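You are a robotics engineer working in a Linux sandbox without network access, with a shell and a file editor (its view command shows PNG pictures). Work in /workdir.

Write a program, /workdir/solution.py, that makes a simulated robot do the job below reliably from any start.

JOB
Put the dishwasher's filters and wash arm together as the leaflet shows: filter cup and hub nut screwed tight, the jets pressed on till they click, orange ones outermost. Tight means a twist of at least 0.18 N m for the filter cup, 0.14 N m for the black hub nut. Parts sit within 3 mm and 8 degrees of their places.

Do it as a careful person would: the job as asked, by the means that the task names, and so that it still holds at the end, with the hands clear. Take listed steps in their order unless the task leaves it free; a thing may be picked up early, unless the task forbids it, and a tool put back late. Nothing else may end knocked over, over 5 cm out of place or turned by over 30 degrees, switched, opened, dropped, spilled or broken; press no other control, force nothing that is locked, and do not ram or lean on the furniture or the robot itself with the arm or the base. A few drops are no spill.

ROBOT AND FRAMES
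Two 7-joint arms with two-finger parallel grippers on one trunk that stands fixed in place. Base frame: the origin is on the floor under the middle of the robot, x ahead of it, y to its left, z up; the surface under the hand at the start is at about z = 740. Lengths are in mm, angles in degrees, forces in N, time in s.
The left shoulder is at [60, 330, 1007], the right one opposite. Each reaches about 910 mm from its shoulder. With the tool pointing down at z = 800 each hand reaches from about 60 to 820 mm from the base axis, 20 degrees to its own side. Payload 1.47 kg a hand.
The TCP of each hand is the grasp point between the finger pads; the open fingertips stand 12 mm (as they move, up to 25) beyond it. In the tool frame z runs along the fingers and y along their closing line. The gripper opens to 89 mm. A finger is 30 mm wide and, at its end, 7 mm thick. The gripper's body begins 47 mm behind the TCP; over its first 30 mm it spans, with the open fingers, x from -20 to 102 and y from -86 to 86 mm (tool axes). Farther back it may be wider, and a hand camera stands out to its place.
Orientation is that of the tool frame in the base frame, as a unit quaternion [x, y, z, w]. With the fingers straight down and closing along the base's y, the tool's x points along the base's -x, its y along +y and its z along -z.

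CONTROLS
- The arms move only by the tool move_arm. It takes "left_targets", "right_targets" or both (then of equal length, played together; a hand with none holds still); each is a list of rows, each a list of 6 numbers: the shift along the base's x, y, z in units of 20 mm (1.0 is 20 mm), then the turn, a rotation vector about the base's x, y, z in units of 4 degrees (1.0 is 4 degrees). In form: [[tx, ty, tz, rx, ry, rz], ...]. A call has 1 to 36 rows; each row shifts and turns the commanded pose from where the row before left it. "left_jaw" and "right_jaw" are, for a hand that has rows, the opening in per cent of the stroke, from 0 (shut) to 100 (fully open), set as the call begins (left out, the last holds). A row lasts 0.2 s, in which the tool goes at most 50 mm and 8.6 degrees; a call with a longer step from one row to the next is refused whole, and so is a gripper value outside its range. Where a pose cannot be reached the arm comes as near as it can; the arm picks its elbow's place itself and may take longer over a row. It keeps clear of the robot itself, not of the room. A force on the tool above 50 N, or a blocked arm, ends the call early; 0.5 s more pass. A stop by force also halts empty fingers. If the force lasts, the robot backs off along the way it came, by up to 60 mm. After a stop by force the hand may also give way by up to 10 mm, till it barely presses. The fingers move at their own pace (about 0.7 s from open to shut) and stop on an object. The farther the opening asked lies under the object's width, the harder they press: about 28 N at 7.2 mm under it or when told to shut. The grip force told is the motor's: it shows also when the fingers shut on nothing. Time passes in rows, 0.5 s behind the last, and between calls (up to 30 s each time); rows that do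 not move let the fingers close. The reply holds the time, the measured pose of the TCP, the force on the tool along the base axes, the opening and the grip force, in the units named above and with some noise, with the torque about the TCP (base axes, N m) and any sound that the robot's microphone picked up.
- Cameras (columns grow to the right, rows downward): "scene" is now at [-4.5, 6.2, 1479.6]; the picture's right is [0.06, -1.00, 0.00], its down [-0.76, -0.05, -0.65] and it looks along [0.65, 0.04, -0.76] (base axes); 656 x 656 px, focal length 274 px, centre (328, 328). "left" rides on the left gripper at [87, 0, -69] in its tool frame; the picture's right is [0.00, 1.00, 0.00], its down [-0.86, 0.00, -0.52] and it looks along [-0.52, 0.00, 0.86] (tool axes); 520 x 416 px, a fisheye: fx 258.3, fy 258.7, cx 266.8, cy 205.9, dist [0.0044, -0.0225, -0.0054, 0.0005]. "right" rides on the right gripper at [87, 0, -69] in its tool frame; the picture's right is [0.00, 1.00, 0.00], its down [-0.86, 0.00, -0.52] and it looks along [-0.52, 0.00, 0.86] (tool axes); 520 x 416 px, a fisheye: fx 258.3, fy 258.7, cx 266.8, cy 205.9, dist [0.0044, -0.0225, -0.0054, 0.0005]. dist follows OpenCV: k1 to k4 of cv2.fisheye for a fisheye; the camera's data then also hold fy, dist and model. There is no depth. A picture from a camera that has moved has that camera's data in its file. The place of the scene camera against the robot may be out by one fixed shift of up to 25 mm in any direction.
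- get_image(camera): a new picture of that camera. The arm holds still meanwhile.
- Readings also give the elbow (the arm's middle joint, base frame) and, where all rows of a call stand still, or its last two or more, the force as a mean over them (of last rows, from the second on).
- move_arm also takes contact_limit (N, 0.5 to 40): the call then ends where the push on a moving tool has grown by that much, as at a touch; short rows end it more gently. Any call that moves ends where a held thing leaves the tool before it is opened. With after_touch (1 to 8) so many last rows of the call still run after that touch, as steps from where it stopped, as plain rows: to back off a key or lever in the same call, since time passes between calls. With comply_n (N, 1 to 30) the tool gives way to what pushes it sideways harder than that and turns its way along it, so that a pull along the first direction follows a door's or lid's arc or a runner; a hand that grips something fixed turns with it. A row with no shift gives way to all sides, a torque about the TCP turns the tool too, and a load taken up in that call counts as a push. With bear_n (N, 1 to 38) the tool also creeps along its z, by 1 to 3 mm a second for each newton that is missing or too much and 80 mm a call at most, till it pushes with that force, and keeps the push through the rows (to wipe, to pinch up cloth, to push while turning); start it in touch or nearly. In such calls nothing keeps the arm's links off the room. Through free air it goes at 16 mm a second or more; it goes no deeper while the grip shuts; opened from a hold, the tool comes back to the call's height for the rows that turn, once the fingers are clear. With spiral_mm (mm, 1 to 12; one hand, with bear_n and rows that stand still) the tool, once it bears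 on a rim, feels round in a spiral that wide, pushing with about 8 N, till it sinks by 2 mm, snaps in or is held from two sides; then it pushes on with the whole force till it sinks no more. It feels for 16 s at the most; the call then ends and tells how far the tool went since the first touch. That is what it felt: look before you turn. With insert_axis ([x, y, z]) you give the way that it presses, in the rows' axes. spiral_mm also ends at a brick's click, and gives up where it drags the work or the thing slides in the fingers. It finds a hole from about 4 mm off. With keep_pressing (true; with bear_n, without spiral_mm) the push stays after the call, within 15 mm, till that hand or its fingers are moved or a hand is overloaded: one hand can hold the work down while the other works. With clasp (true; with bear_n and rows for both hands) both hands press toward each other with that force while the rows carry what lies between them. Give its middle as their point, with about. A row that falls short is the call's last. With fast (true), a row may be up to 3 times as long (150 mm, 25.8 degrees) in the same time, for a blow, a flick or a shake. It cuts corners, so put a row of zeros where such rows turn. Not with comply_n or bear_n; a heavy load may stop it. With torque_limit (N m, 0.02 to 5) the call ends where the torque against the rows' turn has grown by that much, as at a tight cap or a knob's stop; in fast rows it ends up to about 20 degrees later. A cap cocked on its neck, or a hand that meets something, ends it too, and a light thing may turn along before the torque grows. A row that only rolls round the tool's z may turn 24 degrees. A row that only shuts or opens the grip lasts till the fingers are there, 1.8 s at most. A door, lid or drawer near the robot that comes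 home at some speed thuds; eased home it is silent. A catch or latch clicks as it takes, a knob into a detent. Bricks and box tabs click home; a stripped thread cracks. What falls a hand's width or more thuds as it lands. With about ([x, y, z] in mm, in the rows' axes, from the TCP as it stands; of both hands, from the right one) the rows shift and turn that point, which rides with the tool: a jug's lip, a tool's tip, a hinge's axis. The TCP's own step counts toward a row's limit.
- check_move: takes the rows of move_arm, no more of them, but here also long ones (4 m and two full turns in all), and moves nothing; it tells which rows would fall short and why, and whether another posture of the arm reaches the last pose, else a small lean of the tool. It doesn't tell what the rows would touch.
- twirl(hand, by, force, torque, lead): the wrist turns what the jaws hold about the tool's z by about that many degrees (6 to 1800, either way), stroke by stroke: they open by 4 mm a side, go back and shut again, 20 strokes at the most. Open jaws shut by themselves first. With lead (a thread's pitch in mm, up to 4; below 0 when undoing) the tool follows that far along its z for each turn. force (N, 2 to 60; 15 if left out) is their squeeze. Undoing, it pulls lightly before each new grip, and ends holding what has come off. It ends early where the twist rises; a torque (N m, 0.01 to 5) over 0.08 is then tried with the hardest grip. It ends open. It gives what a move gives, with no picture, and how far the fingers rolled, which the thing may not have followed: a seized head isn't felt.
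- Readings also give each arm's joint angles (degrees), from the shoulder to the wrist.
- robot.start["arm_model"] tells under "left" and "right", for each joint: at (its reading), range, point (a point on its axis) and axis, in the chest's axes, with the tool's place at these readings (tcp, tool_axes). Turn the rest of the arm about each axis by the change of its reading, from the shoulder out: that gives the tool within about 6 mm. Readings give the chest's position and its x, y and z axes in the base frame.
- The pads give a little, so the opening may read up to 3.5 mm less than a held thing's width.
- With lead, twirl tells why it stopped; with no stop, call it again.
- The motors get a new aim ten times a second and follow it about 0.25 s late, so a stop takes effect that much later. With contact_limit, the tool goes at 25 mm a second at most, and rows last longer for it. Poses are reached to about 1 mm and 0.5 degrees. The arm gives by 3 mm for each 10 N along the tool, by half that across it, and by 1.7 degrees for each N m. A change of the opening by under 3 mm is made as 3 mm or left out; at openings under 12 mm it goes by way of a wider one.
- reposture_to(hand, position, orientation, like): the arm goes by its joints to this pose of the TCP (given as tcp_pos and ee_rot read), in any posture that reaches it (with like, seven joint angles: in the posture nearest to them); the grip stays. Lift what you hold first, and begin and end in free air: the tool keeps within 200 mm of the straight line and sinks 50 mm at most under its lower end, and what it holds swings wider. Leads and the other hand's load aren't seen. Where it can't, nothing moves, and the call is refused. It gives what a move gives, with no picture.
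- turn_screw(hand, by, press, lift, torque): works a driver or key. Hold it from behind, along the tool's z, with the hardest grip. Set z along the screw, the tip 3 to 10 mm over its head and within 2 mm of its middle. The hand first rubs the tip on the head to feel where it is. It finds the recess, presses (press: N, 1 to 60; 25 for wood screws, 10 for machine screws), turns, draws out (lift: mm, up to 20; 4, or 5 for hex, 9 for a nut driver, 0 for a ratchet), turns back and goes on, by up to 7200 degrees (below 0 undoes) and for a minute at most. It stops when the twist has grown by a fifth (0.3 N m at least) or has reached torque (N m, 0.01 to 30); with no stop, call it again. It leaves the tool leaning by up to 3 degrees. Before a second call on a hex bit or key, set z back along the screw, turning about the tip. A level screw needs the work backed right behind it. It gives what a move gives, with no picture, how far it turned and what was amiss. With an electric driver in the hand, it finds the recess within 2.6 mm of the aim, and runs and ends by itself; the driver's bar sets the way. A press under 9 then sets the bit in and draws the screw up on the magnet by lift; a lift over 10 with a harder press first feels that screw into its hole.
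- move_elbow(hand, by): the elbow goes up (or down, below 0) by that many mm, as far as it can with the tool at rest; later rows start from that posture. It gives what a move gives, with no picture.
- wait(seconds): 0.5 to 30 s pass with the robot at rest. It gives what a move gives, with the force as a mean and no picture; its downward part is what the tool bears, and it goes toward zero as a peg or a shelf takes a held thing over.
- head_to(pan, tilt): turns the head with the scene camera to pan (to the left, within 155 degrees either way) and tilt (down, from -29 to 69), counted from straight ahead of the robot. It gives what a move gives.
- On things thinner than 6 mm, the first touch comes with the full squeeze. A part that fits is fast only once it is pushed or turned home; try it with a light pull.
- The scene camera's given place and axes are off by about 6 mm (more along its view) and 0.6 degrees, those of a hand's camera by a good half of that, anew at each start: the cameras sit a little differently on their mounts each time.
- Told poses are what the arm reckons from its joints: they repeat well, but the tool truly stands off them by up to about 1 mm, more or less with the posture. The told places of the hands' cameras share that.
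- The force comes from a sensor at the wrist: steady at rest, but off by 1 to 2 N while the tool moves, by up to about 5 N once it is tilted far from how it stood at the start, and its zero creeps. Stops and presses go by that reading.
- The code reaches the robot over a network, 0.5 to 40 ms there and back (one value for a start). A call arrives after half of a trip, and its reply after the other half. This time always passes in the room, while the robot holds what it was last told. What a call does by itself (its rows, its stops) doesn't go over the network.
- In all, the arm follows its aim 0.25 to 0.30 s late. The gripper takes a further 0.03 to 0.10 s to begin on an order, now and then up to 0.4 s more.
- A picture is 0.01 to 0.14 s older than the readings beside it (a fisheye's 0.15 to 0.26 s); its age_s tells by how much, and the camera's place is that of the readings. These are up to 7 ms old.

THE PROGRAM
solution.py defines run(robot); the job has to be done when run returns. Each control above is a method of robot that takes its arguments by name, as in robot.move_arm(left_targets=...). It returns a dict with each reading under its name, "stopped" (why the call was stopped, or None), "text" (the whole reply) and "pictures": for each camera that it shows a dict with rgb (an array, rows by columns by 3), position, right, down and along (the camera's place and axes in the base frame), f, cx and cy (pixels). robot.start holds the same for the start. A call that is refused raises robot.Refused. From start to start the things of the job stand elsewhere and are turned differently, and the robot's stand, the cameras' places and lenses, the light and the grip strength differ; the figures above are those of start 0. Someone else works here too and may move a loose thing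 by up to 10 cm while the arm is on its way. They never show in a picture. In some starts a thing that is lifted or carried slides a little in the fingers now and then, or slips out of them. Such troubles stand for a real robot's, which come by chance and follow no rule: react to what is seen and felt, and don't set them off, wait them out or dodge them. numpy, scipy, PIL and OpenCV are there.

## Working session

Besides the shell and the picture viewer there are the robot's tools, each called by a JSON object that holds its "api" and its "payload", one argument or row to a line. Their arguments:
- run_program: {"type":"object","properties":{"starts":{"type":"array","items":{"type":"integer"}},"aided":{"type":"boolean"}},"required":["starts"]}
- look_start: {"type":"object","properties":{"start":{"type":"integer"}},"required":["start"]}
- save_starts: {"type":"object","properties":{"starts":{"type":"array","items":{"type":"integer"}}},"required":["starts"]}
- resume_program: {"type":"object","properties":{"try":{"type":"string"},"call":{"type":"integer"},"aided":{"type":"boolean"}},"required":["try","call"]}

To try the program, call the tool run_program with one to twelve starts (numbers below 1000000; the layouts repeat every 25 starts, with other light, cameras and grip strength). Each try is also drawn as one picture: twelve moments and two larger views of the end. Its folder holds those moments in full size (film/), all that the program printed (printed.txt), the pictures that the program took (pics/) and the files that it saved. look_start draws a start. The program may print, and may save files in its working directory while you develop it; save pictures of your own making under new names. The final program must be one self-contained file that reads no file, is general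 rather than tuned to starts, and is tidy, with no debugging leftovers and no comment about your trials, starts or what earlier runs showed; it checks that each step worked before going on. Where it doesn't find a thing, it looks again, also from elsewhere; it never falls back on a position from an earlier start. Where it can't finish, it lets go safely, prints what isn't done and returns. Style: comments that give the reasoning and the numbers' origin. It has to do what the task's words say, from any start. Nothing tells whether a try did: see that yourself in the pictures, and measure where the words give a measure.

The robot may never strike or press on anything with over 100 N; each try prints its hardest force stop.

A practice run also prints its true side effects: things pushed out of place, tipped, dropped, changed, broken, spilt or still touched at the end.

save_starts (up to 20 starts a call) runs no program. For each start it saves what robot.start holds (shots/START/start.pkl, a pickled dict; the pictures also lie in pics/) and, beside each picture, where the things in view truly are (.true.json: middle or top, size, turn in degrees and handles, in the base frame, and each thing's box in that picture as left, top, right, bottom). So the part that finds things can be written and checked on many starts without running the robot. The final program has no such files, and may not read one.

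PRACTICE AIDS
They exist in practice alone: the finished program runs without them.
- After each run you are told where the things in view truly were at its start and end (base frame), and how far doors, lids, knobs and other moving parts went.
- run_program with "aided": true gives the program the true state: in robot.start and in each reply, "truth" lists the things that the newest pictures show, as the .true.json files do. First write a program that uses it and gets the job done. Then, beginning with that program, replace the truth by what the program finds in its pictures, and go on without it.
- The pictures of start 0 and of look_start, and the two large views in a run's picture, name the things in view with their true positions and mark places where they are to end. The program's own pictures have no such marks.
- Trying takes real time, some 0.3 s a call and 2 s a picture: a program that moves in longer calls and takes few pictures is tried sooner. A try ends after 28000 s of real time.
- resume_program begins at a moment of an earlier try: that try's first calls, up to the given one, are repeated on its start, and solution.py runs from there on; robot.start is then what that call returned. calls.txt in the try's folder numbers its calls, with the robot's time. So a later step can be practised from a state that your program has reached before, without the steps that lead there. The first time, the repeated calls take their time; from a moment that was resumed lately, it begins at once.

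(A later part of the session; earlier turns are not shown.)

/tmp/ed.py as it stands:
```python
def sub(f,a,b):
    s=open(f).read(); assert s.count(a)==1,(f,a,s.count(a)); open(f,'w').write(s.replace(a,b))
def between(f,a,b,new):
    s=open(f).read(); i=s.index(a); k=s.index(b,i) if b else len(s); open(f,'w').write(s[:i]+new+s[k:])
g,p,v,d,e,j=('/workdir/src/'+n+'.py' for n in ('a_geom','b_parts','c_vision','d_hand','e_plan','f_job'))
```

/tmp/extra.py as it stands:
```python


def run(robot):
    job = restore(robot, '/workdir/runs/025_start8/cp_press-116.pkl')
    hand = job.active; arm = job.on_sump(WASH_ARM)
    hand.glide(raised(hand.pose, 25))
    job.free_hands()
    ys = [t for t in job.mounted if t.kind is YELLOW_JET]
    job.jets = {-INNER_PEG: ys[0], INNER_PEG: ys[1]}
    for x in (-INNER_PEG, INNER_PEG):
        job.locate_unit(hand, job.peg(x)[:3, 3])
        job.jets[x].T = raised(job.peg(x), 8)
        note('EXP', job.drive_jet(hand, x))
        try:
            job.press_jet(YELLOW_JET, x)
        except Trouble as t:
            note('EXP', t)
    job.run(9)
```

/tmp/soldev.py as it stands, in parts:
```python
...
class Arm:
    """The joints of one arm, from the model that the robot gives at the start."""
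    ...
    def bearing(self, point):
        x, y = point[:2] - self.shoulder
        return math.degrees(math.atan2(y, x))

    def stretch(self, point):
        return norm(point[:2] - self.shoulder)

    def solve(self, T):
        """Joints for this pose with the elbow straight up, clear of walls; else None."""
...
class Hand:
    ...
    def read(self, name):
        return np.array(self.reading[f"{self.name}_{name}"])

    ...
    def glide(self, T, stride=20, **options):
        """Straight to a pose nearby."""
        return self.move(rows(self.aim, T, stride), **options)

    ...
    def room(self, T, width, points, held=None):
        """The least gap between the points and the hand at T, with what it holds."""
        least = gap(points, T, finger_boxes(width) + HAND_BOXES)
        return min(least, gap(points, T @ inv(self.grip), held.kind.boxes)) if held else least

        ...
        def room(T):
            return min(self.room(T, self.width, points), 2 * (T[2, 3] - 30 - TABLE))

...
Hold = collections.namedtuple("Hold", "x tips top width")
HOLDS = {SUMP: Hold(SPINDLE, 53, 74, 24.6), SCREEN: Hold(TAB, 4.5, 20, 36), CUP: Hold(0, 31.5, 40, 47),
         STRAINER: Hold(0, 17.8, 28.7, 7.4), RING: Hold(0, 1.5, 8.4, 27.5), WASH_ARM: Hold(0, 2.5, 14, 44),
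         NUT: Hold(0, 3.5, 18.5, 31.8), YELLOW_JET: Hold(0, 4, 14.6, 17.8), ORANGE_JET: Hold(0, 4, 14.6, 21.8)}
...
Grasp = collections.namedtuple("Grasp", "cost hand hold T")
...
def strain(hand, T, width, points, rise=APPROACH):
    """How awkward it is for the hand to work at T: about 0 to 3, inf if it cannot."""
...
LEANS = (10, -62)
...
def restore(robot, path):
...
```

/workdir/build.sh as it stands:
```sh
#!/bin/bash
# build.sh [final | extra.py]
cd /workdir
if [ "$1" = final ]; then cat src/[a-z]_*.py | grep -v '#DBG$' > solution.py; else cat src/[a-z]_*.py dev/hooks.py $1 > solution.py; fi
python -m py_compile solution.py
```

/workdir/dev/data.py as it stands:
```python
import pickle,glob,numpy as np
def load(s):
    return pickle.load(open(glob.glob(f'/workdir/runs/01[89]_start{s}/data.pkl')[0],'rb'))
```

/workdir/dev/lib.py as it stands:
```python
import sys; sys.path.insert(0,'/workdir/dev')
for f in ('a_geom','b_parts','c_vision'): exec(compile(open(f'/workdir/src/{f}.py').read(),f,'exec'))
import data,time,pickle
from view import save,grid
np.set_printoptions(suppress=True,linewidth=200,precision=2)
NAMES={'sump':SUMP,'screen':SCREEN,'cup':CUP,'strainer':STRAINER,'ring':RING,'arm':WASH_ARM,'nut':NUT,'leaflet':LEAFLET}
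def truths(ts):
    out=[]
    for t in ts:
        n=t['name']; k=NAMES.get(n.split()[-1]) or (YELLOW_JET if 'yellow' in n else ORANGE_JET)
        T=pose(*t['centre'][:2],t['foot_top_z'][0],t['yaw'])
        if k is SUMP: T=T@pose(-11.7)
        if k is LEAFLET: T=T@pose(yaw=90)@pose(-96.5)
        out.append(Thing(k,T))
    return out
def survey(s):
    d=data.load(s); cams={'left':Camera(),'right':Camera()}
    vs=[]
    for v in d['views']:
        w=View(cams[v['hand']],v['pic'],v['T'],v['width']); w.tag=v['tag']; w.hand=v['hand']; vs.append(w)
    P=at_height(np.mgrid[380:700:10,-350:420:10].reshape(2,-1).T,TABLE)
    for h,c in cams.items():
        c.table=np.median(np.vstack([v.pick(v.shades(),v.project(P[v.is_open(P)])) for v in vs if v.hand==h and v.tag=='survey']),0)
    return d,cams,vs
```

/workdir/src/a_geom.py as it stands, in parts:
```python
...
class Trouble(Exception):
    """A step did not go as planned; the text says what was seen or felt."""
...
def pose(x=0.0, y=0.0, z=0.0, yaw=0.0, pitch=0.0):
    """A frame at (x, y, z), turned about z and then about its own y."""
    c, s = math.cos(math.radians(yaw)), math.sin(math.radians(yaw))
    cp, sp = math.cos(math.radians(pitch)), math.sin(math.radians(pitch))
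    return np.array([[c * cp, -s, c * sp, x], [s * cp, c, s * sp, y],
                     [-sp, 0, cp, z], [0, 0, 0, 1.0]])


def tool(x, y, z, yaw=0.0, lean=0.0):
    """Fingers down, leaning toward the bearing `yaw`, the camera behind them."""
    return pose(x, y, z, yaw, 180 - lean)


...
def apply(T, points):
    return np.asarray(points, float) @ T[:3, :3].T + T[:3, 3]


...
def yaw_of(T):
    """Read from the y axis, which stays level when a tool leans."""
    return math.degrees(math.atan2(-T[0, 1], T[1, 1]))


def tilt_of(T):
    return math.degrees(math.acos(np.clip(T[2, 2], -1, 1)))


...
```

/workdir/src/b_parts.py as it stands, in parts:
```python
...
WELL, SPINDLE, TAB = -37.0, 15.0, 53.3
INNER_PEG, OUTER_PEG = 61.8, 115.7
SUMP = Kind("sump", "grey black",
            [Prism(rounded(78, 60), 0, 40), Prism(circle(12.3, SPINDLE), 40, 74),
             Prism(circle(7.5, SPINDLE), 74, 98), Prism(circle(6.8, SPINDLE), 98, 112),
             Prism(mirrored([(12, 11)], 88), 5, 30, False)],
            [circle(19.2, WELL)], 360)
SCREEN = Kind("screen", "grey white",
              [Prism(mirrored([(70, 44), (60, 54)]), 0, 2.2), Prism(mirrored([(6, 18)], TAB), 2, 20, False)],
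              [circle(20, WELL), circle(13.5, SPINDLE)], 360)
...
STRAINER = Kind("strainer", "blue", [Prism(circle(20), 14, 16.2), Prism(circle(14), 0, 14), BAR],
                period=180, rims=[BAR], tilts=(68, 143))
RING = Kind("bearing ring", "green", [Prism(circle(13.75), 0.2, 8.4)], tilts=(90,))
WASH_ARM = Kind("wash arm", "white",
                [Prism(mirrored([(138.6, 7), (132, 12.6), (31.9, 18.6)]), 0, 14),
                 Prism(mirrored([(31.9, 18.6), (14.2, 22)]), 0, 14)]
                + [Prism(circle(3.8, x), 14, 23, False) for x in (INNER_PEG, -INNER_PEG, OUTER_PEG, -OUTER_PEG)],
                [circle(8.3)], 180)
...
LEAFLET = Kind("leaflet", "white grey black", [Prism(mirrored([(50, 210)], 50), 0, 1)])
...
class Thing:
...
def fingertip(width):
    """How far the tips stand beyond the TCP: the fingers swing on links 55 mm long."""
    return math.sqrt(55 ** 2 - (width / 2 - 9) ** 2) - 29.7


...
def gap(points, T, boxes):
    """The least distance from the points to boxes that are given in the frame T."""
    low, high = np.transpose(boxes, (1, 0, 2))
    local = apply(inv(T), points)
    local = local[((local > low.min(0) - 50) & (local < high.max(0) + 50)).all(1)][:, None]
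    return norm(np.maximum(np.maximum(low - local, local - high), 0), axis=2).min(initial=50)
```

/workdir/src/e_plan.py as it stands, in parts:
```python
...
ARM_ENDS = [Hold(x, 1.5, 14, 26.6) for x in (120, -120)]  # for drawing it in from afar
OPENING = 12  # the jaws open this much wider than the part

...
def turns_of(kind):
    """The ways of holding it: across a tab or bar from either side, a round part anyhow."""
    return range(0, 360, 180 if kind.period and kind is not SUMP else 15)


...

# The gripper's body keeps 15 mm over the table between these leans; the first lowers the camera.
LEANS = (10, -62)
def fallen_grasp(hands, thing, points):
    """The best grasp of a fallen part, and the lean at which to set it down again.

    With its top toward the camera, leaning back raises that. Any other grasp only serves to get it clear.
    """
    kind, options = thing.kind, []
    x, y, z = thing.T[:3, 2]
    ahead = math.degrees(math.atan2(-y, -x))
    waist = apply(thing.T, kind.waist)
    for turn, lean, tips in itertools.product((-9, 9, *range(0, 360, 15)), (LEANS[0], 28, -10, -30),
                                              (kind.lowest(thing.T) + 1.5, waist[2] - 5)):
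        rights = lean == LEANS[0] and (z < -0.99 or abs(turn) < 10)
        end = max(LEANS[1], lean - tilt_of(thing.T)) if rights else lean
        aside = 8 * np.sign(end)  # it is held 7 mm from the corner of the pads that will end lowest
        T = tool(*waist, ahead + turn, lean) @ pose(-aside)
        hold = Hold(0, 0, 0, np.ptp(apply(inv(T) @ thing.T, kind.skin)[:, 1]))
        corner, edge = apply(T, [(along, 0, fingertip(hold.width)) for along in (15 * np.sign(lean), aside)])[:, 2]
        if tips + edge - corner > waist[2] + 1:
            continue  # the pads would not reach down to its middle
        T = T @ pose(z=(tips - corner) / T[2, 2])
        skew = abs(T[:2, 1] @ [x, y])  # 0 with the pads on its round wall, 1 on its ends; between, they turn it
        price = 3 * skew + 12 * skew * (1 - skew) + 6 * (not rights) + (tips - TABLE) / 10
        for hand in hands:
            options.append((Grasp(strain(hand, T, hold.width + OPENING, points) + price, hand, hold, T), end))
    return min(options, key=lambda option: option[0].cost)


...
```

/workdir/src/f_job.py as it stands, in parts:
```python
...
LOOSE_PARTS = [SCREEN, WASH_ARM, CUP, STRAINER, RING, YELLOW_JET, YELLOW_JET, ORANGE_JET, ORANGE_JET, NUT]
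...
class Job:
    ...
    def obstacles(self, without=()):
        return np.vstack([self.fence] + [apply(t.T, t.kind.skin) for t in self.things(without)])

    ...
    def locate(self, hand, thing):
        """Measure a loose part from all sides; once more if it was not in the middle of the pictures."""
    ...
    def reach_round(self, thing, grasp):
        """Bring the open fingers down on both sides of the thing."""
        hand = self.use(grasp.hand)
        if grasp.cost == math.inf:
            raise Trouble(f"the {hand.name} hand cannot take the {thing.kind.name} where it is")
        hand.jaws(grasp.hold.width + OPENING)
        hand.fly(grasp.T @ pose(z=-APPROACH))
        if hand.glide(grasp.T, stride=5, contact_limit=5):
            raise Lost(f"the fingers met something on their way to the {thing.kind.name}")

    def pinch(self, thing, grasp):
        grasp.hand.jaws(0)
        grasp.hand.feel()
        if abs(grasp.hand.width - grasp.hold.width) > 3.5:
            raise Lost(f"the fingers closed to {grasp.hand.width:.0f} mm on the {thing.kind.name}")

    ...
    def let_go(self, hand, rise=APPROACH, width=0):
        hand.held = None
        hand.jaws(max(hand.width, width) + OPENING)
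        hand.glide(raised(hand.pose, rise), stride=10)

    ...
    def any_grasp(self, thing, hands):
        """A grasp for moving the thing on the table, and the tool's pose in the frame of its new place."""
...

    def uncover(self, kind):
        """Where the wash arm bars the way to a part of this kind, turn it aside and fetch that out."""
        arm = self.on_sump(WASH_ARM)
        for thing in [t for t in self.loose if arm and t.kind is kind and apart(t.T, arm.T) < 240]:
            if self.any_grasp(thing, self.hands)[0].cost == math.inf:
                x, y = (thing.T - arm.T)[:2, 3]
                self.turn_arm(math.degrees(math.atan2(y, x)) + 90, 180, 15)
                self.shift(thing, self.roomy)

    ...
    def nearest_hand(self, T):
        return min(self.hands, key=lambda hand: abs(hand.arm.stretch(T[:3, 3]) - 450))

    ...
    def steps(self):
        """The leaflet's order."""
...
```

```bash
cd /workdir; awk '$1>=786 && $1<=915' runs/041_start59/trace.txt | cut -c1-150 | head -70; grep -n "pic" runs/041_start59/trace.txt | tail -45 | tr '\n' ' '; tail -5 runs/041_start59/calls.txt; cat dev/show.py
```

```text
 786.1   > l move [[0.0, 0.0, 45.0, 0.0, 0.0, 0.0]] (670.1,154.9,946.8;-93.4) e[0.2, -0.1, 0.8] F[0.2, 0.1, 0.5] T[-0.03, 0.04, 0.01] w12.1  
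 787.6   > l move [[0.0, 0.0, 0.0, 0.0, 0.0, 0.0], 100.0] (670.0,155.0,946.0;-93.4) e[0.1, 0.0, 0.0] F[0.3, 0.0, 0.4] T[-0.02, 0.05, 0.02] w88.7  
 790.4   > l repo [] (400.6,419.6,1030.2;-75.0) e[0.6, -0.4, 0.2] F[0.1, -0.2, 0.4] T[0.0, 0.03, 0.03] w88.7  
 791.4   > l wait [0.5] (400.5,419.6,1030.1;-75.0) e[0.5, -0.4, 0.1] F[0.2, -0.1, 0.4] T[0.0, 0.03, 0.03] w88.7  
 795.3   > l repo [] (399.7,419.8,1030.0;164.9) e[-0.3, -0.2, 0.0] F[0.2, 0.3, 0.3] T[-0.06, 0.03, 0.03] w88.7  
 796.4   > l wait [0.5] (399.7,419.8,1030.1;164.9) e[-0.3, -0.2, 0.1] F[0.1, 0.2, 0.2] T[-0.06, 0.02, 0.03] w88.7  
 799.5   > l repo [] (399.7,420.3,1030.1;44.8) e[-0.3, 0.3, 0.1] F[0.2, -0.1, 0.1] T[0.0, 0.04, 0.03] w88.7  
 800.5   > l wait [0.5] (399.7,420.2,1030.1;44.9) e[-0.3, 0.2, 0.1] F[0.0, -0.1, 0.1] T[0.0, 0.01, 0.03] w88.7  
 802.5   > l repo [] (640.2,419.9,1029.4;39.0) e[0.2, -0.1, -0.6] F[0.3, 0.1, 0.4] T[-0.05, 0.05, 0.03] w88.7  
 803.6   > l wait [0.5] (640.2,419.9,1030.1;39.0) e[0.2, -0.1, 0.1] F[0.3, 0.0, 0.4] T[-0.02, 0.06, 0.02] w88.7  
 806.7   > l repo [] (639.9,420.1,1030.1;158.8) e[-0.1, 0.1, 0.1] F[0.3, 0.0, 0.3] T[-0.02, 0.05, 0.02] w88.7  
 807.7   > l wait [0.5] (639.9,419.9,1030.2;158.7) e[-0.1, -0.1, 0.2] F[0.3, -0.1, 0.3] T[-0.01, 0.05, 0.02] w88.7  
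 810.9   > l repo [] (639.7,419.9,1030.1;-80.9) e[-0.3, -0.1, 0.1] F[0.2, 0.1, 0.3] T[-0.04, 0.04, 0.02] w88.7  
 811.9   > l wait [0.5] (639.8,419.8,1030.1;-81.0) e[-0.2, -0.2, 0.1] F[0.2, 0.2, 0.3] T[-0.05, 0.04, 0.02] w88.7  
 813.3   > l repo [] (639.4,118.9,1029.3;-110.0) e[-0.6, -1.1, -0.7] F[0.2, 0.2, -0.1] T[-0.07, 0.04, 0.02] w88.7  
 814.3   > l wait [0.5] (639.8,119.8,1030.1;-109.8) e[-0.2, -0.2, 0.1] F[0.4, 0.1, 0.2] T[-0.03, 0.07, 0.04] w88.7  
 817.5   > l repo [] (640.5,120.1,1029.5;130.1) e[0.5, 0.1, -0.5] F[0.0, 0.2, 0.1] T[-0.05, 0.02, 0.03] w88.7  
 818.5   > l wait [0.5] (640.6,120.1,1029.9;130.2) e[0.6, 0.1, -0.1] F[0.1, -0.1, 0.3] T[-0.01, 0.03, 0.05] w88.7  
 821.6   > l repo [] (640.1,120.1,1029.8;10.2) e[0.1, 0.1, -0.2] F[0.3, -0.2, 0.5] T[0.01, 0.04, 0.03] w88.7  
 822.7   > l wait [0.5] (640.1,120.2,1030.0;10.3) e[0.1, 0.2, 0.0] F[0.2, -0.3, 0.5] T[0.03, 0.03, 0.03] w88.7  
 824.6   > l repo [] (399.7,120.4,1029.9;-1.6) e[-0.3, 0.4, -0.1] F[0.3, 0.1, 0.3] T[-0.02, 0.06, 0.03] w88.7  
 825.6   > l wait [0.5] (400.1,120.3,1029.9;-1.6) e[0.1, 0.3, -0.1] F[0.4, 0.0, 0.2] T[-0.01, 0.06, 0.03] w88.7  
 828.8   > l repo [] (400.2,120.1,1029.9;118.2) e[0.2, 0.1, -0.1] F[0.3, 0.2, 0.5] T[-0.05, 0.05, 0.03] w88.7  
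 829.8   > l wait [0.5] (400.2,120.1,1029.9;118.2) e[0.2, 0.1, -0.1] F[0.4, 0.1, 0.4] T[-0.04, 0.06, 0.03] w88.7  
 833.0   > l repo [] (400.0,120.4,1029.9;-121.7) e[0.0, 0.4, -0.1] F[0.2, 0.1, 0.2] T[-0.02, 0.03, 0.04] w88.7  
 834.0   > l wait [0.5] (400.1,120.4,1029.9;-121.7) e[0.1, 0.4, -0.1] F[0.2, 0.0, 0.3] T[-0.01, 0.04, 0.04] w88.7  
 839.5   > l repo [] (269.7,480.4,1059.8;60.8) e[-0.3, 0.4, -0.2] F[0.3, 0.2, 0.4] T[-0.05, 0.06, 0.04] w88.7  
 840.7   > r move [[0.0, 0.0, 0.0, 0.0, 0.0, 0.0], 100.0] (310.0,-370.0,1060.0;-34.2) e[0.0, 0.0, 0.0] F[-0.4, -0.3, -0.2] T[0.05, -0.04, 0.01] w88.4 
 841.9   > r repo [] (400.2,-350.0,1030.0;-33.4) e[0.2, 0.0, 0.0] F[-0.5, -0.2, -0.2] T[0.03, -0.07, 0.0] w88.4  
 842.9   > r wait [0.5] (400.1,-350.0,1030.1;-33.5) e[0.1, 0.0, 0.1] F[-0.4, -0.4, -0.2] T[0.04, -0.06, 0.01] w88.4  
 846.0   > r repo [] (400.1,-350.1,1030.0;-153.4) e[0.1, -0.1, 0.0] F[-0.6, 0.0, -0.3] T[-0.01, -0.07, 0.01] w88.4  
 847.0   > r wait [0.5] (400.1,-350.1,1030.0;-153.3) e[0.1, -0.1, 0.0] F[-0.5, -0.1, -0.2] T[-0.01, -0.06, 0.01] w88.4  
 850.2   > r repo [] (400.1,-349.8,1029.9;86.6) e[0.1, 0.2, -0.1] F[-0.5, -0.1, -0.4] T[0.01, -0.08, 0.0] w88.4  
 851.2   > r wait [0.5] (400.1,-349.8,1029.9;86.7) e[0.1, 0.2, -0.1] F[-0.5, -0.2, -0.2] T[0.03, -0.07, 0.0] w88.4  
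 853.1   > r repo [] (640.2,-349.8,1030.1;87.9) e[0.2, 0.2, 0.1] F[-0.4, -0.1, -0.4] T[-0.01, -0.04, 0.0] w88.4  
 854.1   > r wait [0.5] (640.2,-349.9,1030.5;87.8) e[0.2, 0.1, 0.5] F[-0.6, 0.1, -0.3] T[-0.02, -0.07, 0.01] w88.4  
 857.2   > r repo [] (640.2,-349.9,1030.6;-152.0) e[0.2, 0.1, 0.6] F[-0.4, 0.0, -0.5] T[-0.01, -0.04, 0.01] w88.4  
 858.3   > r wait [0.5] (640.2,-349.9,1030.5;-152.1) e[0.2, 0.1, 0.5] F[-0.5, -0.1, -0.3] T[0.01, -0.06, 0.01] w88.4  
 861.4   > r repo [] (640.2,-350.5,1030.8;-31.8) e[0.2, -0.5, 0.8] F[-0.4, 0.1, -0.4] T[-0.04, -0.03, 0.0] w88.4  
 862.4   > r wait [0.5] (640.2,-350.6,1030.9;-31.9) e[0.2, -0.6, 0.9] F[-0.4, -0.2, -0.4] T[0.01, -0.04, 0.01] w88.4  
 863.7   > r repo [] (640.4,-89.3,1030.6;-7.5) e[0.4, 0.7, 0.6] F[-0.1, -0.1, -0.5] T[0.01, -0.01, 0.01] w88.4  
 864.7   > r wait [0.5] (640.1,-90.2,1030.5;-7.5) e[0.1, -0.2, 0.5] F[-0.7, 0.0, -0.4] T[-0.02, -0.07, 0.0] w88.4  
 867.9   > r repo [] (640.4,-89.8,1030.8;-127.4) e[0.4, 0.2, 0.8] F[-0.7, 0.0, -0.2] T[-0.01, -0.09, -0.01] w88.4  
 868.9   > r wait [0.5] (640.4,-89.9,1030.7;-127.3) e[0.4, 0.1, 0.7] F[-0.7, -0.2, -0.3] T[0.02, -0.09, -0.01] w88.4  
 872.1   > r repo [] (640.0,-90.2,1030.7;112.6) e[0.0, -0.2, 0.7] F[-0.4, -0.2, -0.3] T[0.02, -0.05, 0.0] w88.4  
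 873.1   > r wait [0.5] (640.0,-90.2,1030.7;112.6) e[0.0, -0.2, 0.7] F[-0.6, -0.2, -0.1] T[0.02, -0.08, 0.0] w88.4  
 875.2   > r repo [] (399.6,-89.2,1030.1;125.2) e[-0.4, 0.8, 0.1] F[-0.6, 0.3, -0.2] T[-0.04, -0.08, 0.01] w88.4  
 876.2   > r wait [0.5] (400.1,-89.3,1030.2;125.2) e[0.1, 0.7, 0.2] F[-0.5, 0.1, -0.1] T[-0.03, -0.06, 0.0] w88.4  
 879.4   > r repo [] (400.1,-90.3,1030.2;-114.7) e[0.1, -0.3, 0.2] F[-0.5, 0.1, -0.2] T[-0.03, -0.07, 0.0] w88.4  
 880.4   > r wait [0.5] (399.9,-90.2,1030.4;-114.7) e[-0.1, -0.2, 0.4] F[-0.6, 0.1, -0.1] T[-0.03, -0.09, 0.0] w88.4  
 883.5   > r repo [] (400.5,-90.2,1030.6;5.0) e[0.5, -0.2, 0.6] F[-0.5, -0.1, -0.3] T[0.0, -0.05, 0.01] w88.4  
 884.6   > r wait [0.5] (400.4,-90.2,1030.6;5.2) e[0.4, -0.2, 0.6] F[-0.5, 0.0, -0.4] T[-0.01, -0.06, 0.01] w88.4  
 884.6 stock [('leaflet', '(882.0,130.0,740.0;-2.0)', 0), ('sump', '(674.3,189.6,740.7;-87.1)', 0), ('screen', '(674.3,189.6,780.7;-87.1)', 0), ('filt
 893.0   > r repo [] (309.6,-370.5,1060.2;-34.1) e[-0.4, -0.5, 0.2] F[-0.9, 0.0, -0.3] T[-0.01, -0.09, -0.01] w88.4  
 896.8   > l repo [] (738.8,125.8,878.4;43.3) e[0.6, 1.1, -0.0] F[0.3, 0.1, 0.3] T[-0.05, 0.06, 0.04] w88.7  
 897.8   > l wait [0.5] (738.7,125.6,878.6;43.3) e[0.5, 0.9, 0.2] F[0.3, 0.1, 0.3] T[-0.04, 0.07, 0.04] w88.7  
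 901.8   > l repo [] (738.2,124.3,818.7;163.2) e[0.0, -0.4, 0.3] F[0.2, 0.0, 0.3] T[-0.02, 0.04, 0.03] w88.7  
 902.8   > l wait [0.5] (738.1,124.4,818.3;163.2) e[-0.1, -0.3, -0.1] F[0.3, 0.0, 0.3] T[-0.02, 0.05, 0.03] w88.7  
 904.0   > l repo [] (738.5,124.5,879.5;163.2) e[0.4, 0.1, -0.5] F[0.2, 0.2, 0.1] T[-0.03, 0.05, 0.03] w88.7  
 907.1   > l repo [] (738.1,124.2,880.2;-76.7) e[-0.1, -0.5, 0.2] F[0.0, -0.3, 0.3] T[0.02, 0.02, 0.03] w88.7  
 908.1   > l repo [] (738.3,124.5,837.9;-76.8) e[0.1, -0.2, -0.5] F[0.3, -0.1, 0.5] T[-0.01, 0.06, 0.05] w88.7  
 909.2   > l wait [0.5] (738.7,124.5,838.8;-76.8) e[0.5, -0.2, 0.4] F[0.2, -0.1, 0.5] T[-0.01, 0.05, 0.05] w88.7  
 909.2   locate wash arm (852.0,90.0,740.6;87.7) tilt 0.00 moved 0.98
 909.2 TROUBLE the wash arm cannot be taken where it is
 911.6   > l wait [0.5] (738.7,124.6,838.8;-76.8) e[0.5, -0.1, 0.4] F[0.2, 0.0, 0.5] T[-0.02, 0.05, 0.05] w88.7  
 912.6   > l repo [] (738.3,125.1,878.8;-76.8) e[-0.4, 0.5, -1.2] F[0.2, -0.1, 0.0] T[-0.01, 0.06, 0.04] w88.7  
660:         pic 128 663:         pic 129 666:         pic 130 669:         pic 131 672:         pic 132 675:         pic 133 678:         pic 134 681:         pic 135 684:         pic 136 687:         pic 137 690:         pic 138 693:         pic 139 698:         pic 140 701:         pic 141 704:         pic 142 707:         pic 143 710:         pic 144 713:         pic 145 716:         pic 146 719:         pic 147 722:         pic 148 725:         pic 149 728:         pic 150 731:         pic 151 736:         pic 152 739:         pic 153 744:         pic 154 748:         pic 155 753:         pic 156 757:         pic 157 761:         pic 158 764:         pic 159 769:         pic 160 773:         pic 161 778:         pic 162 782:         pic 163 786:         pic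 164 789:         pic 165 794:         pic 166 798:         pic 167 803:         pic 168 806:         pic 169 810:         pic 170 813:         pic 171 818:         pic 172 716 988.2 s reposture_to
717 989.3 s wait
718 989.3 s get_image
719 991.6 s reposture_to
720 998.5 s reposture_to
# show.py run n [n...] : pictures with held part's model edges
exec(open('/workdir/dev/lib.py').read())
import glob
KINDS={k.name:k for k in list(NAMES.values())+[YELLOW_JET,ORANGE_JET]}
def loadview(run,n):
    d=pickle.load(open(glob.glob(f'/workdir/runs/{run}/v{int(n):03d}.pkl')[0],'rb'))
    c=Camera(); c.mount=d['mount']; c.table=d['table']
    v=View(c,d['pic'],d['T'],d['width']); v.inhand=d['held'] and Thing(KINDS[d['held'][0]],d['held'][1]); return v
def draw(v,things,z=2,box=None):
    im=cv2.resize(np.clip(v.rgb*1.3,0,255).astype('u1'),None,fx=z,fy=z,interpolation=cv2.INTER_CUBIC)
    for t in things:
        P=t.kind.edges(apply(inv(t.T),v.pose[:3,3]))[0]; W=apply(t.T,P)
        for u,ok in zip(v.project(W),v.is_open(W)): cv2.circle(im,tuple(((u+.5)*z-.5).round().astype(int).tolist()),1,(255,0,255) if ok else (0,255,255),-1)
    return im if box is None else im[box[1]*z:box[3]*z,box[0]*z:box[2]*z]
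if __name__=='__main__':
    vs=[loadview(sys.argv[1],n) for n in sys.argv[2:]]
    save('/tmp/a.png',grid([draw(v,[v.inhand] if v.inhand else [],2 if len(vs)<5 else 1) for v in vs],2 if len(vs)<5 else 4))
```

```bash
cd /workdir; python dev/show.py 041_start59 128 135 152 153; cat > /tmp/reach.py <<'E'
exec(open('/workdir/dev/lib.py').read())
import pickle
d=pickle.load(open('/workdir/runs/041_start59/cp_6.pkl','rb'))
arm=Arm(d['model']['left'],np.array([0,0,1007.]),1)
for lean in (0,8,12,20,28,36,45,55,62):
    for yaw in (0,180):
        ok=[r for r in range(500,950,5) if arm.solve(tool(60+r,330,768,0,lean)@pose(yaw=yaw+20)) is not None and arm.solve(tool(60+r,330,798,0,lean)@pose(yaw=yaw+20)) is not None]
        print(lean,yaw,ok and max(ok), end=' | ')
    print()
E
python /tmp/reach.py; cat dev/lib.py | head -40
```

```text
import sys; sys.path.insert(0,'/workdir/dev')
for f in ('a_geom','b_parts','c_vision'): exec(compile(open(f'/workdir/src/{f}.py').read(),f,'exec'))
import data,time,pickle
from view import save,grid
np.set_printoptions(suppress=True,linewidth=200,precision=2)
NAMES={'sump':SUMP,'screen':SCREEN,'cup':CUP,'strainer':STRAINER,'ring':RING,'arm':WASH_ARM,'nut':NUT,'leaflet':LEAFLET}
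def truths(ts):
    out=[]
    for t in ts:
        n=t['name']; k=NAMES.get(n.split()[-1]) or (YELLOW_JET if 'yellow' in n else ORANGE_JET)
        T=pose(*t['centre'][:2],t['foot_top_z'][0],t['yaw'])
        if k is SUMP: T=T@pose(-11.7)
        if k is LEAFLET: T=T@pose(yaw=90)@pose(-96.5)
        out.append(Thing(k,T))
    return out
def survey(s):
    d=data.load(s); cams={'left':Camera(),'right':Camera()}
    vs=[]
    for v in d['views']:
        w=View(cams[v['hand']],v['pic'],v['T'],v['width']); w.tag=v['tag']; w.hand=v['hand']; vs.append(w)
    P=at_height(np.mgrid[380:700:10,-350:420:10].reshape(2,-1).T,TABLE)
    for h,c in cams.items():
        c.table=np.median(np.vstack([v.pick(v.shades(),v.project(P[v.is_open(P)])) for v in vs if v.hand==h and v.tag=='survey']),0)
    return d,cams,vsTraceback (most recent call last):
  File "/tmp/reach.py", line 4, in <module>
    arm=Arm(d['model']['left'],np.array([0,0,1007.]),1)
        ^^^
NameError: name 'Arm' is not defined
```

View /tmp/a.png

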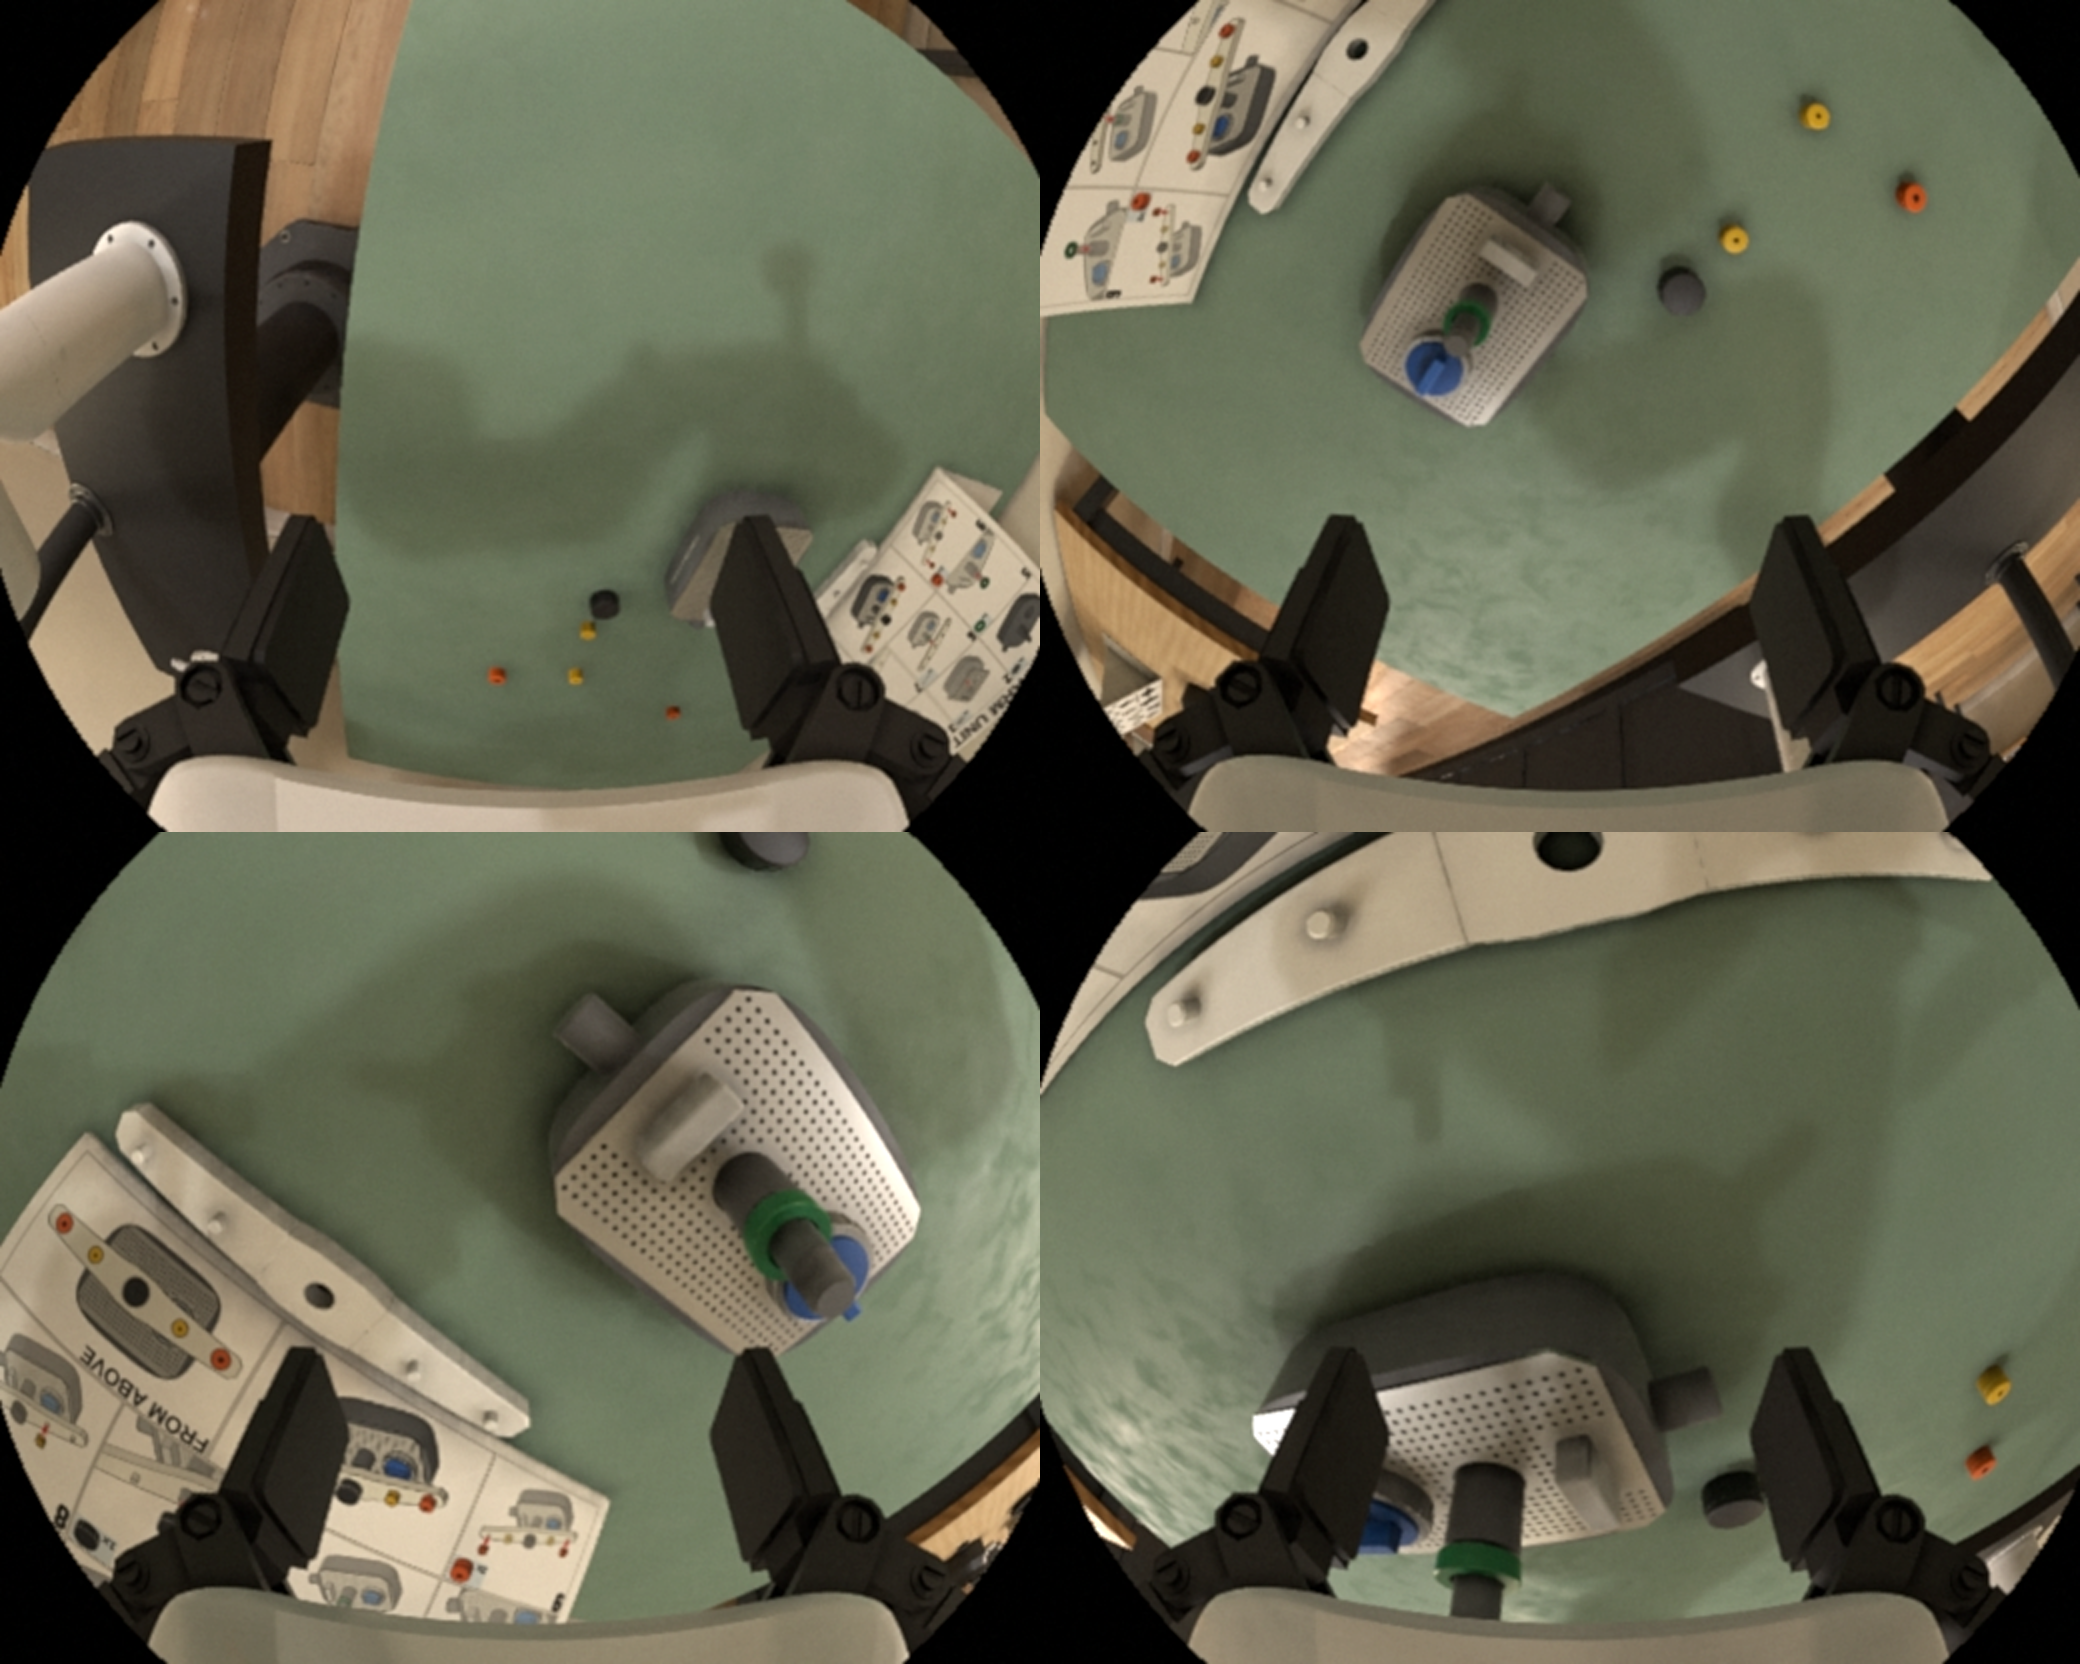

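```bash
cd /workdir; cat > dev/off.py <<'E'
# offline job from a checkpoint: job=offline('041_start59','cp_6.pkl')
import sys,pickle,glob,os,itertools,time
src=''.join(open(f).read() for f in sorted(glob.glob('/workdir/src/[a-z]_*.py')))
exec(compile(src,'sol','exec'))
np.set_printoptions(suppress=True,linewidth=200,precision=2)
def note(*a): pass
def where(T): return f'({T[0,3]:.1f},{T[1,3]:.1f},{T[2,3]:.1f};{yaw_of(T):.1f})'
KINDS={k.name:k for k in [SUMP,LEAFLET]+LOOSE_PARTS}
def offline(run,cp):
    d=pickle.load(open(f'/workdir/runs/{run}/{cp}','rb'))
    class R: start={'arm_model':d['model'],'chest position':[0,0,1007.],**{f'{h}_tcp_pos':[400,0,1000] for h in('left','right')},**{f'{h}_ee_rot':[0,1,0,0] for h in('left','right')},**{f'{h}_grip_width':88 for h in('left','right')}}
    job=Job(R); un=lambda ts:[Thing(KINDS[n],T) for n,T in ts]
    job.sump,job.leaflet=un(d['fixed']); job.loose=un(d['loose']); job.mounted=un(d['mounted']); job.fence=d['fence']; job.table=d['table']
    return job
E
cat > /tmp/reach.py <<'E'
exec(open('/workdir/dev/off.py').read())
job=offline('041_start59','cp_6.pkl'); arm=job.hands[0].arm; print(job.table, arm.shoulder, arm.limits)
for lean in (0,8,12,20,28,36,45,55,62):
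    for yaw in (0,10,20,180):
        ok=[r for r in range(500,950,5) if arm.solve(tool(60+r,330,768,0,lean)@pose(yaw=yaw)) is not None and arm.solve(tool(60+r,330,798,0,lean)@pose(yaw=yaw)) is not None]
        print(lean,yaw,ok and max(ok), end=' | ')
    print()
E
python /tmp/reach.py
```

```text
[[ 273. -608.]
 [1131.  715.]] [ 60. 330.] [[-175.  175.]
 [-116.  118.]
 [-175.  175.]
 [  -3.  181.]
 [-175.  175.]
 [ -95.  178.]
 [-175.  175.]]
0 0 [] | 0 10 [] | 0 20 715 | 0 180 715 | 
8 0 [] | 8 10 [] | 8 20 750 | 8 180 750 | 
12 0 [] | 12 10 [] | 12 20 770 | 12 180 770 | 
20 0 [] | 20 10 [] | 20 20 795 | 20 180 795 | 
28 0 [] | 28 10 [] | 28 20 825 | 28 180 825 | 
36 0 [] | 36 10 [] | 36 20 845 | 36 180 845 | 
45 0 [] | 45 10 [] | 45 20 860 | 45 180 860 | 
55 0 [] | 55 10 [] | 55 20 870 | 55 180 870 | 
62 0 [] | 62 10 [] | 62 20 865 | 62 180 865 | 
```

```bash
cd /workdir; cat > /tmp/e1.py <<'E'
exec(open('/tmp/ed.py').read())
sub(e,'''OPENING = 12  # the jaws''','''ANY_TURN = range(0, 360, 15)
# Where, and at which turns of the tool, a part can be pinched to be slid over the table.
SLIDE_HOLDS = {kind: [(hold, ANY_TURN)] for kind, hold in HOLDS.items()} | {
    SCREEN: [(HOLDS[SCREEN], (0, 180)), (Hold(TAB, 4.5, 20, 12), (90, 270))],
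    STRAINER: [(Hold(0, 8, 16.2, 40), ANY_TURN)],
    WASH_ARM: [(Hold(x, 16, 23, 7.6), ANY_TURN) for x in (INNER_PEG, -INNER_PEG, OUTER_PEG, -OUTER_PEG)]}
OPENING = 12  # the jaws''')
sub(e,'''    return range(0, 360, 180 if kind.period and kind is not SUMP else 15)
''','''    return (0, 180) if kind.period and kind is not SUMP else ANY_TURN
''')
sub(e,'''(-9, 9, *range(0, 360, 15)), (LEANS[0], 28, -10, -30),''','''(-9, 9, *ANY_TURN), (LEANS[0], 28, -10, -30, -45),''')
sub(e,'''# The gripper's body keeps 15 mm''','''def best_slide(hand, thing, points):
    """A grasp, and the shift that it allows, for sliding a part as near to the shoulder as may be.

    The hand leans far out with its camera up, and pinches 3 mm from the lowest corner of the pads.
    """
    grasps, slides = [], []
    for (hold, turns), lean in itertools.product(SLIDE_HOLDS[thing.kind], (25, 35, 45)):
        for turn in turns:
            T = thing.T @ pose(hold.x, 0, hold.tips, turn) @ tool(3, 0, 0, 0, -lean)
            T = T @ pose(15, 0, -fingertip(hold.width))
            grasps.append(Grasp(strain(hand, T, hold.width + OPENING, points), hand, hold, T))
    grasps = sorted((grasp for grasp in grasps if grasp.cost < math.inf), key=lambda grasp: grasp.cost)
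    for grasp, way in itertools.product(grasps[:12], range(100, 261, 20)):
        for length in range(10, 141, 10):
            shift = pose(*apply(pose(yaw=hand.arm.bearing(thing.middle) + way), [length, 0, 0]))
            if (gap(points, shift @ thing.T, thing.kind.boxes) < min(15, length / 4)
                    or strain(hand, shift @ grasp.T, grasp.hold.width + OPENING, points) == math.inf):
                break
            slides.append((hand.arm.stretch(apply(shift, thing.middle)) + 10 * grasp.cost, grasp, shift))
    if not slides:
        raise Trouble(f"the {thing.kind.name} cannot be taken where it is")
    return min(slides, key=lambda slide: slide[0])[1:]


# The gripper's body keeps 15 mm''')
sub(j,'''        if grasp.cost == math.inf:
            raise Trouble(f"the {thing.kind.name} cannot be taken where it is")
        T = self.place_for''','''        if grasp.cost == math.inf:
            self.slide_in(hand, thing)
            return self.shift(thing, suits)
        T = self.place_for''')
sub(j,'''    def uncover(self, kind):''','''    def slide_in(self, hand, thing):
        """Draw a part nearer that is too far off, or too close to the leaflet, to be lifted."""
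        if thing.fallen:
            raise Trouble(f"the {thing.kind.name} cannot be taken as it lies")
        grasp, shift = best_slide(hand, thing, self.obstacles([thing]))
        note("slide", thing.kind.name, hand.name, grasp.hold, where(thing.T), "by", shift[:2, 3], "leans", 180 - tilt_of(grasp.T))  #DBG
        before = hand.arm.stretch(thing.middle)
        self.reach_round(thing, grasp)
        self.pinch(thing, grasp)
        hand.glide(shift @ grasp.T, stride=5, contact_limit=6)
        thing.T = pose(*(hand.pose - grasp.T)[:2, 3]) @ thing.T
        self.let_go(hand)
        self.locate(hand, thing)
        if hand.arm.stretch(thing.middle) > before - 5:
            raise Trouble(f"the {thing.kind.name} has not come any nearer")

    def uncover(self, kind):''')
E
python /tmp/e1.py; cat > /tmp/t1.py <<'E'
exec(open('/workdir/dev/off.py').read())
job=offline('041_start59','cp_6.pkl')
arm=[t for t in job.loose if t.kind is WASH_ARM][0]; arm.T=pose(852,90,740.2,87.7)
for it in range(4):
    t=time.time(); g,_=job.any_grasp(arm,job.hands); print('any',g.cost,g.hand.name,g.hold,time.time()-t)
    if g.cost<math.inf: break
    t=time.time(); g,s=best_slide(job.nearest_hand(arm.T),arm,job.obstacles([arm])); print(g.cost,g.hold,where(g.T),180-tilt_of(g.T),s[:2,3],time.time()-t)
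    h=g.hand; print(apply(inv(arm.T)@g.T,[(x,0,fingertip(g.hold.width)) for x in (-15,15)]), h.arm.solve(g.T), h.room(g.T,20,job.obstacles([arm])))
    arm.T=s@arm.T
job=offline('041_start47','cp_5.pkl')
ring=[t for t in job.loose if t.kind is RING][0]; ring.T=pose(741.7,25.2,740.1,3)
print(job.any_grasp(ring,job.hands)[0].cost)
g,s=best_slide(job.nearest_hand(ring.T),ring,job.obstacles([ring])); print(g.cost,g.hold,where(g.T),180-tilt_of(g.T),s[:2,3])
print(apply(inv(ring.T)@g.T,[(x,0,fingertip(g.hold.width)) for x in (-15,15)]))
E
python /tmp/t1.py; grep -n "884.6\|88[0-9]\.\| 90[0-9]\." runs/041_start59/calls.txt | head -20
```

```text
any inf left Hold(x=0, tips=2.5, top=14, width=44) 0.04930615425109863
1.6749820377452838 Hold(x=115.7, tips=16, top=23, width=7.6) (851.6,205.8,785.3;177.7) 35.0 [-76.55 117.21] 2.852752447128296
[[115.7    3.    16.  ]
 [115.7  -21.57  33.21]] [  8.9   61.79   0.    66.84 -13.06  16.97  17.93] 17.31539183149307
any 1.8152789518708101 left Hold(x=120, tips=1.5, top=14, width=26.6) 0.04383659362792969
inf
1.3115176974583262 Hold(x=0, tips=1.5, top=8.4, width=27.5) (741.7,25.2,770.7;168.0) 24.99999999999997 [-127.8    57.17]
[[-2.9   0.78  1.5 ]
 [23.37 -6.26 14.18]]
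640:640 880.4 s wait
641:641 880.4 s get_image
642:642 883.5 s reposture_to
643:643 884.6 s wait
644:644 884.6 s get_image
649:649 901.8 s reposture_to
650:650 902.8 s wait
651:651 902.9 s get_image
652:652 904.0 s reposture_to
653:653 907.1 s reposture_to
654:654 908.1 s reposture_to
655:655 909.2 s wait
656:656 909.2 s get_image
```

```bash
cd /workdir; cat > dev/x59.py <<'E'
def run(robot):
    job = restore(robot, '/workdir/runs/041_start59/cp_6.pkl')
    [t for t in job.loose if t.kind is WASH_ARM][0].T = pose(852, 90, 740.2, 87.7)
    job.run(job.steps()[6:8])
E
./build.sh dev/x59.py
```

```text
(no output)
```

{"api": "resume_program", "payload": {
  "try": "041_start59",
  "call": 644
}}

```text
start 59: the program ran to its end; ended at 1292 s after 275 calls; force stops 0; side effects: none; picture: runs/042_start59/film.png
truly, at the start (base frame, mm): dishwasher sump middle [742.0, 103.0, 796.0], turned -31.0 degrees; steel filter screen middle [754.0, 354.0, 750.0], turned 157.0 degrees; blue strainer middle [479.0, 304.0, 754.0], turned 161.0 degrees; green bearing ring middle [567.0, 357.0, 744.0], turned 76.0 degrees; white wash arm middle [682.0, -202.0, 751.0], turned 80.0 degrees; filter cup middle [502.0, 160.0, 760.0], turned 77.0 degrees; black hub nut middle [568.0, 87.0, 749.0], turned 16.0 degrees; yellow jet middle [567.0, 34.0, 747.0], turned 50.0 degrees; yellow jet middle [588.0, -73.0, 747.0], turned -121.0 degrees; orange jet middle [778.0, -166.0, 747.0], turned 32.0 degrees; orange jet middle [489.0, -98.0, 747.0], turned 177.0 degrees
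truly, at the end (base frame, mm): dishwasher sump middle [674.0, 178.0, 796.0], turned -87.0 degrees; steel filter screen middle [674.0, 189.0, 790.0], turned -87.0 degrees; blue strainer middle [672.0, 227.0, 794.0], turned -86.0 degrees; white wash arm middle [674.0, 174.0, 834.0], turned 89.0 degrees; filter cup middle [672.0, 226.0, 774.0], turned 143.0 degrees; black hub nut middle [674.0, 174.0, 848.0], turned -118.0 degrees; yellow jet middle [567.0, 34.0, 747.0], turned 50.0 degrees; yellow jet middle [588.0, -73.0, 747.0], turned -121.0 degrees; orange jet middle [778.0, -166.0, 747.0], turned 32.0 degrees; orange jet middle [489.0, -98.0, 747.0], turned 177.0 degrees
The unit is put together.
```

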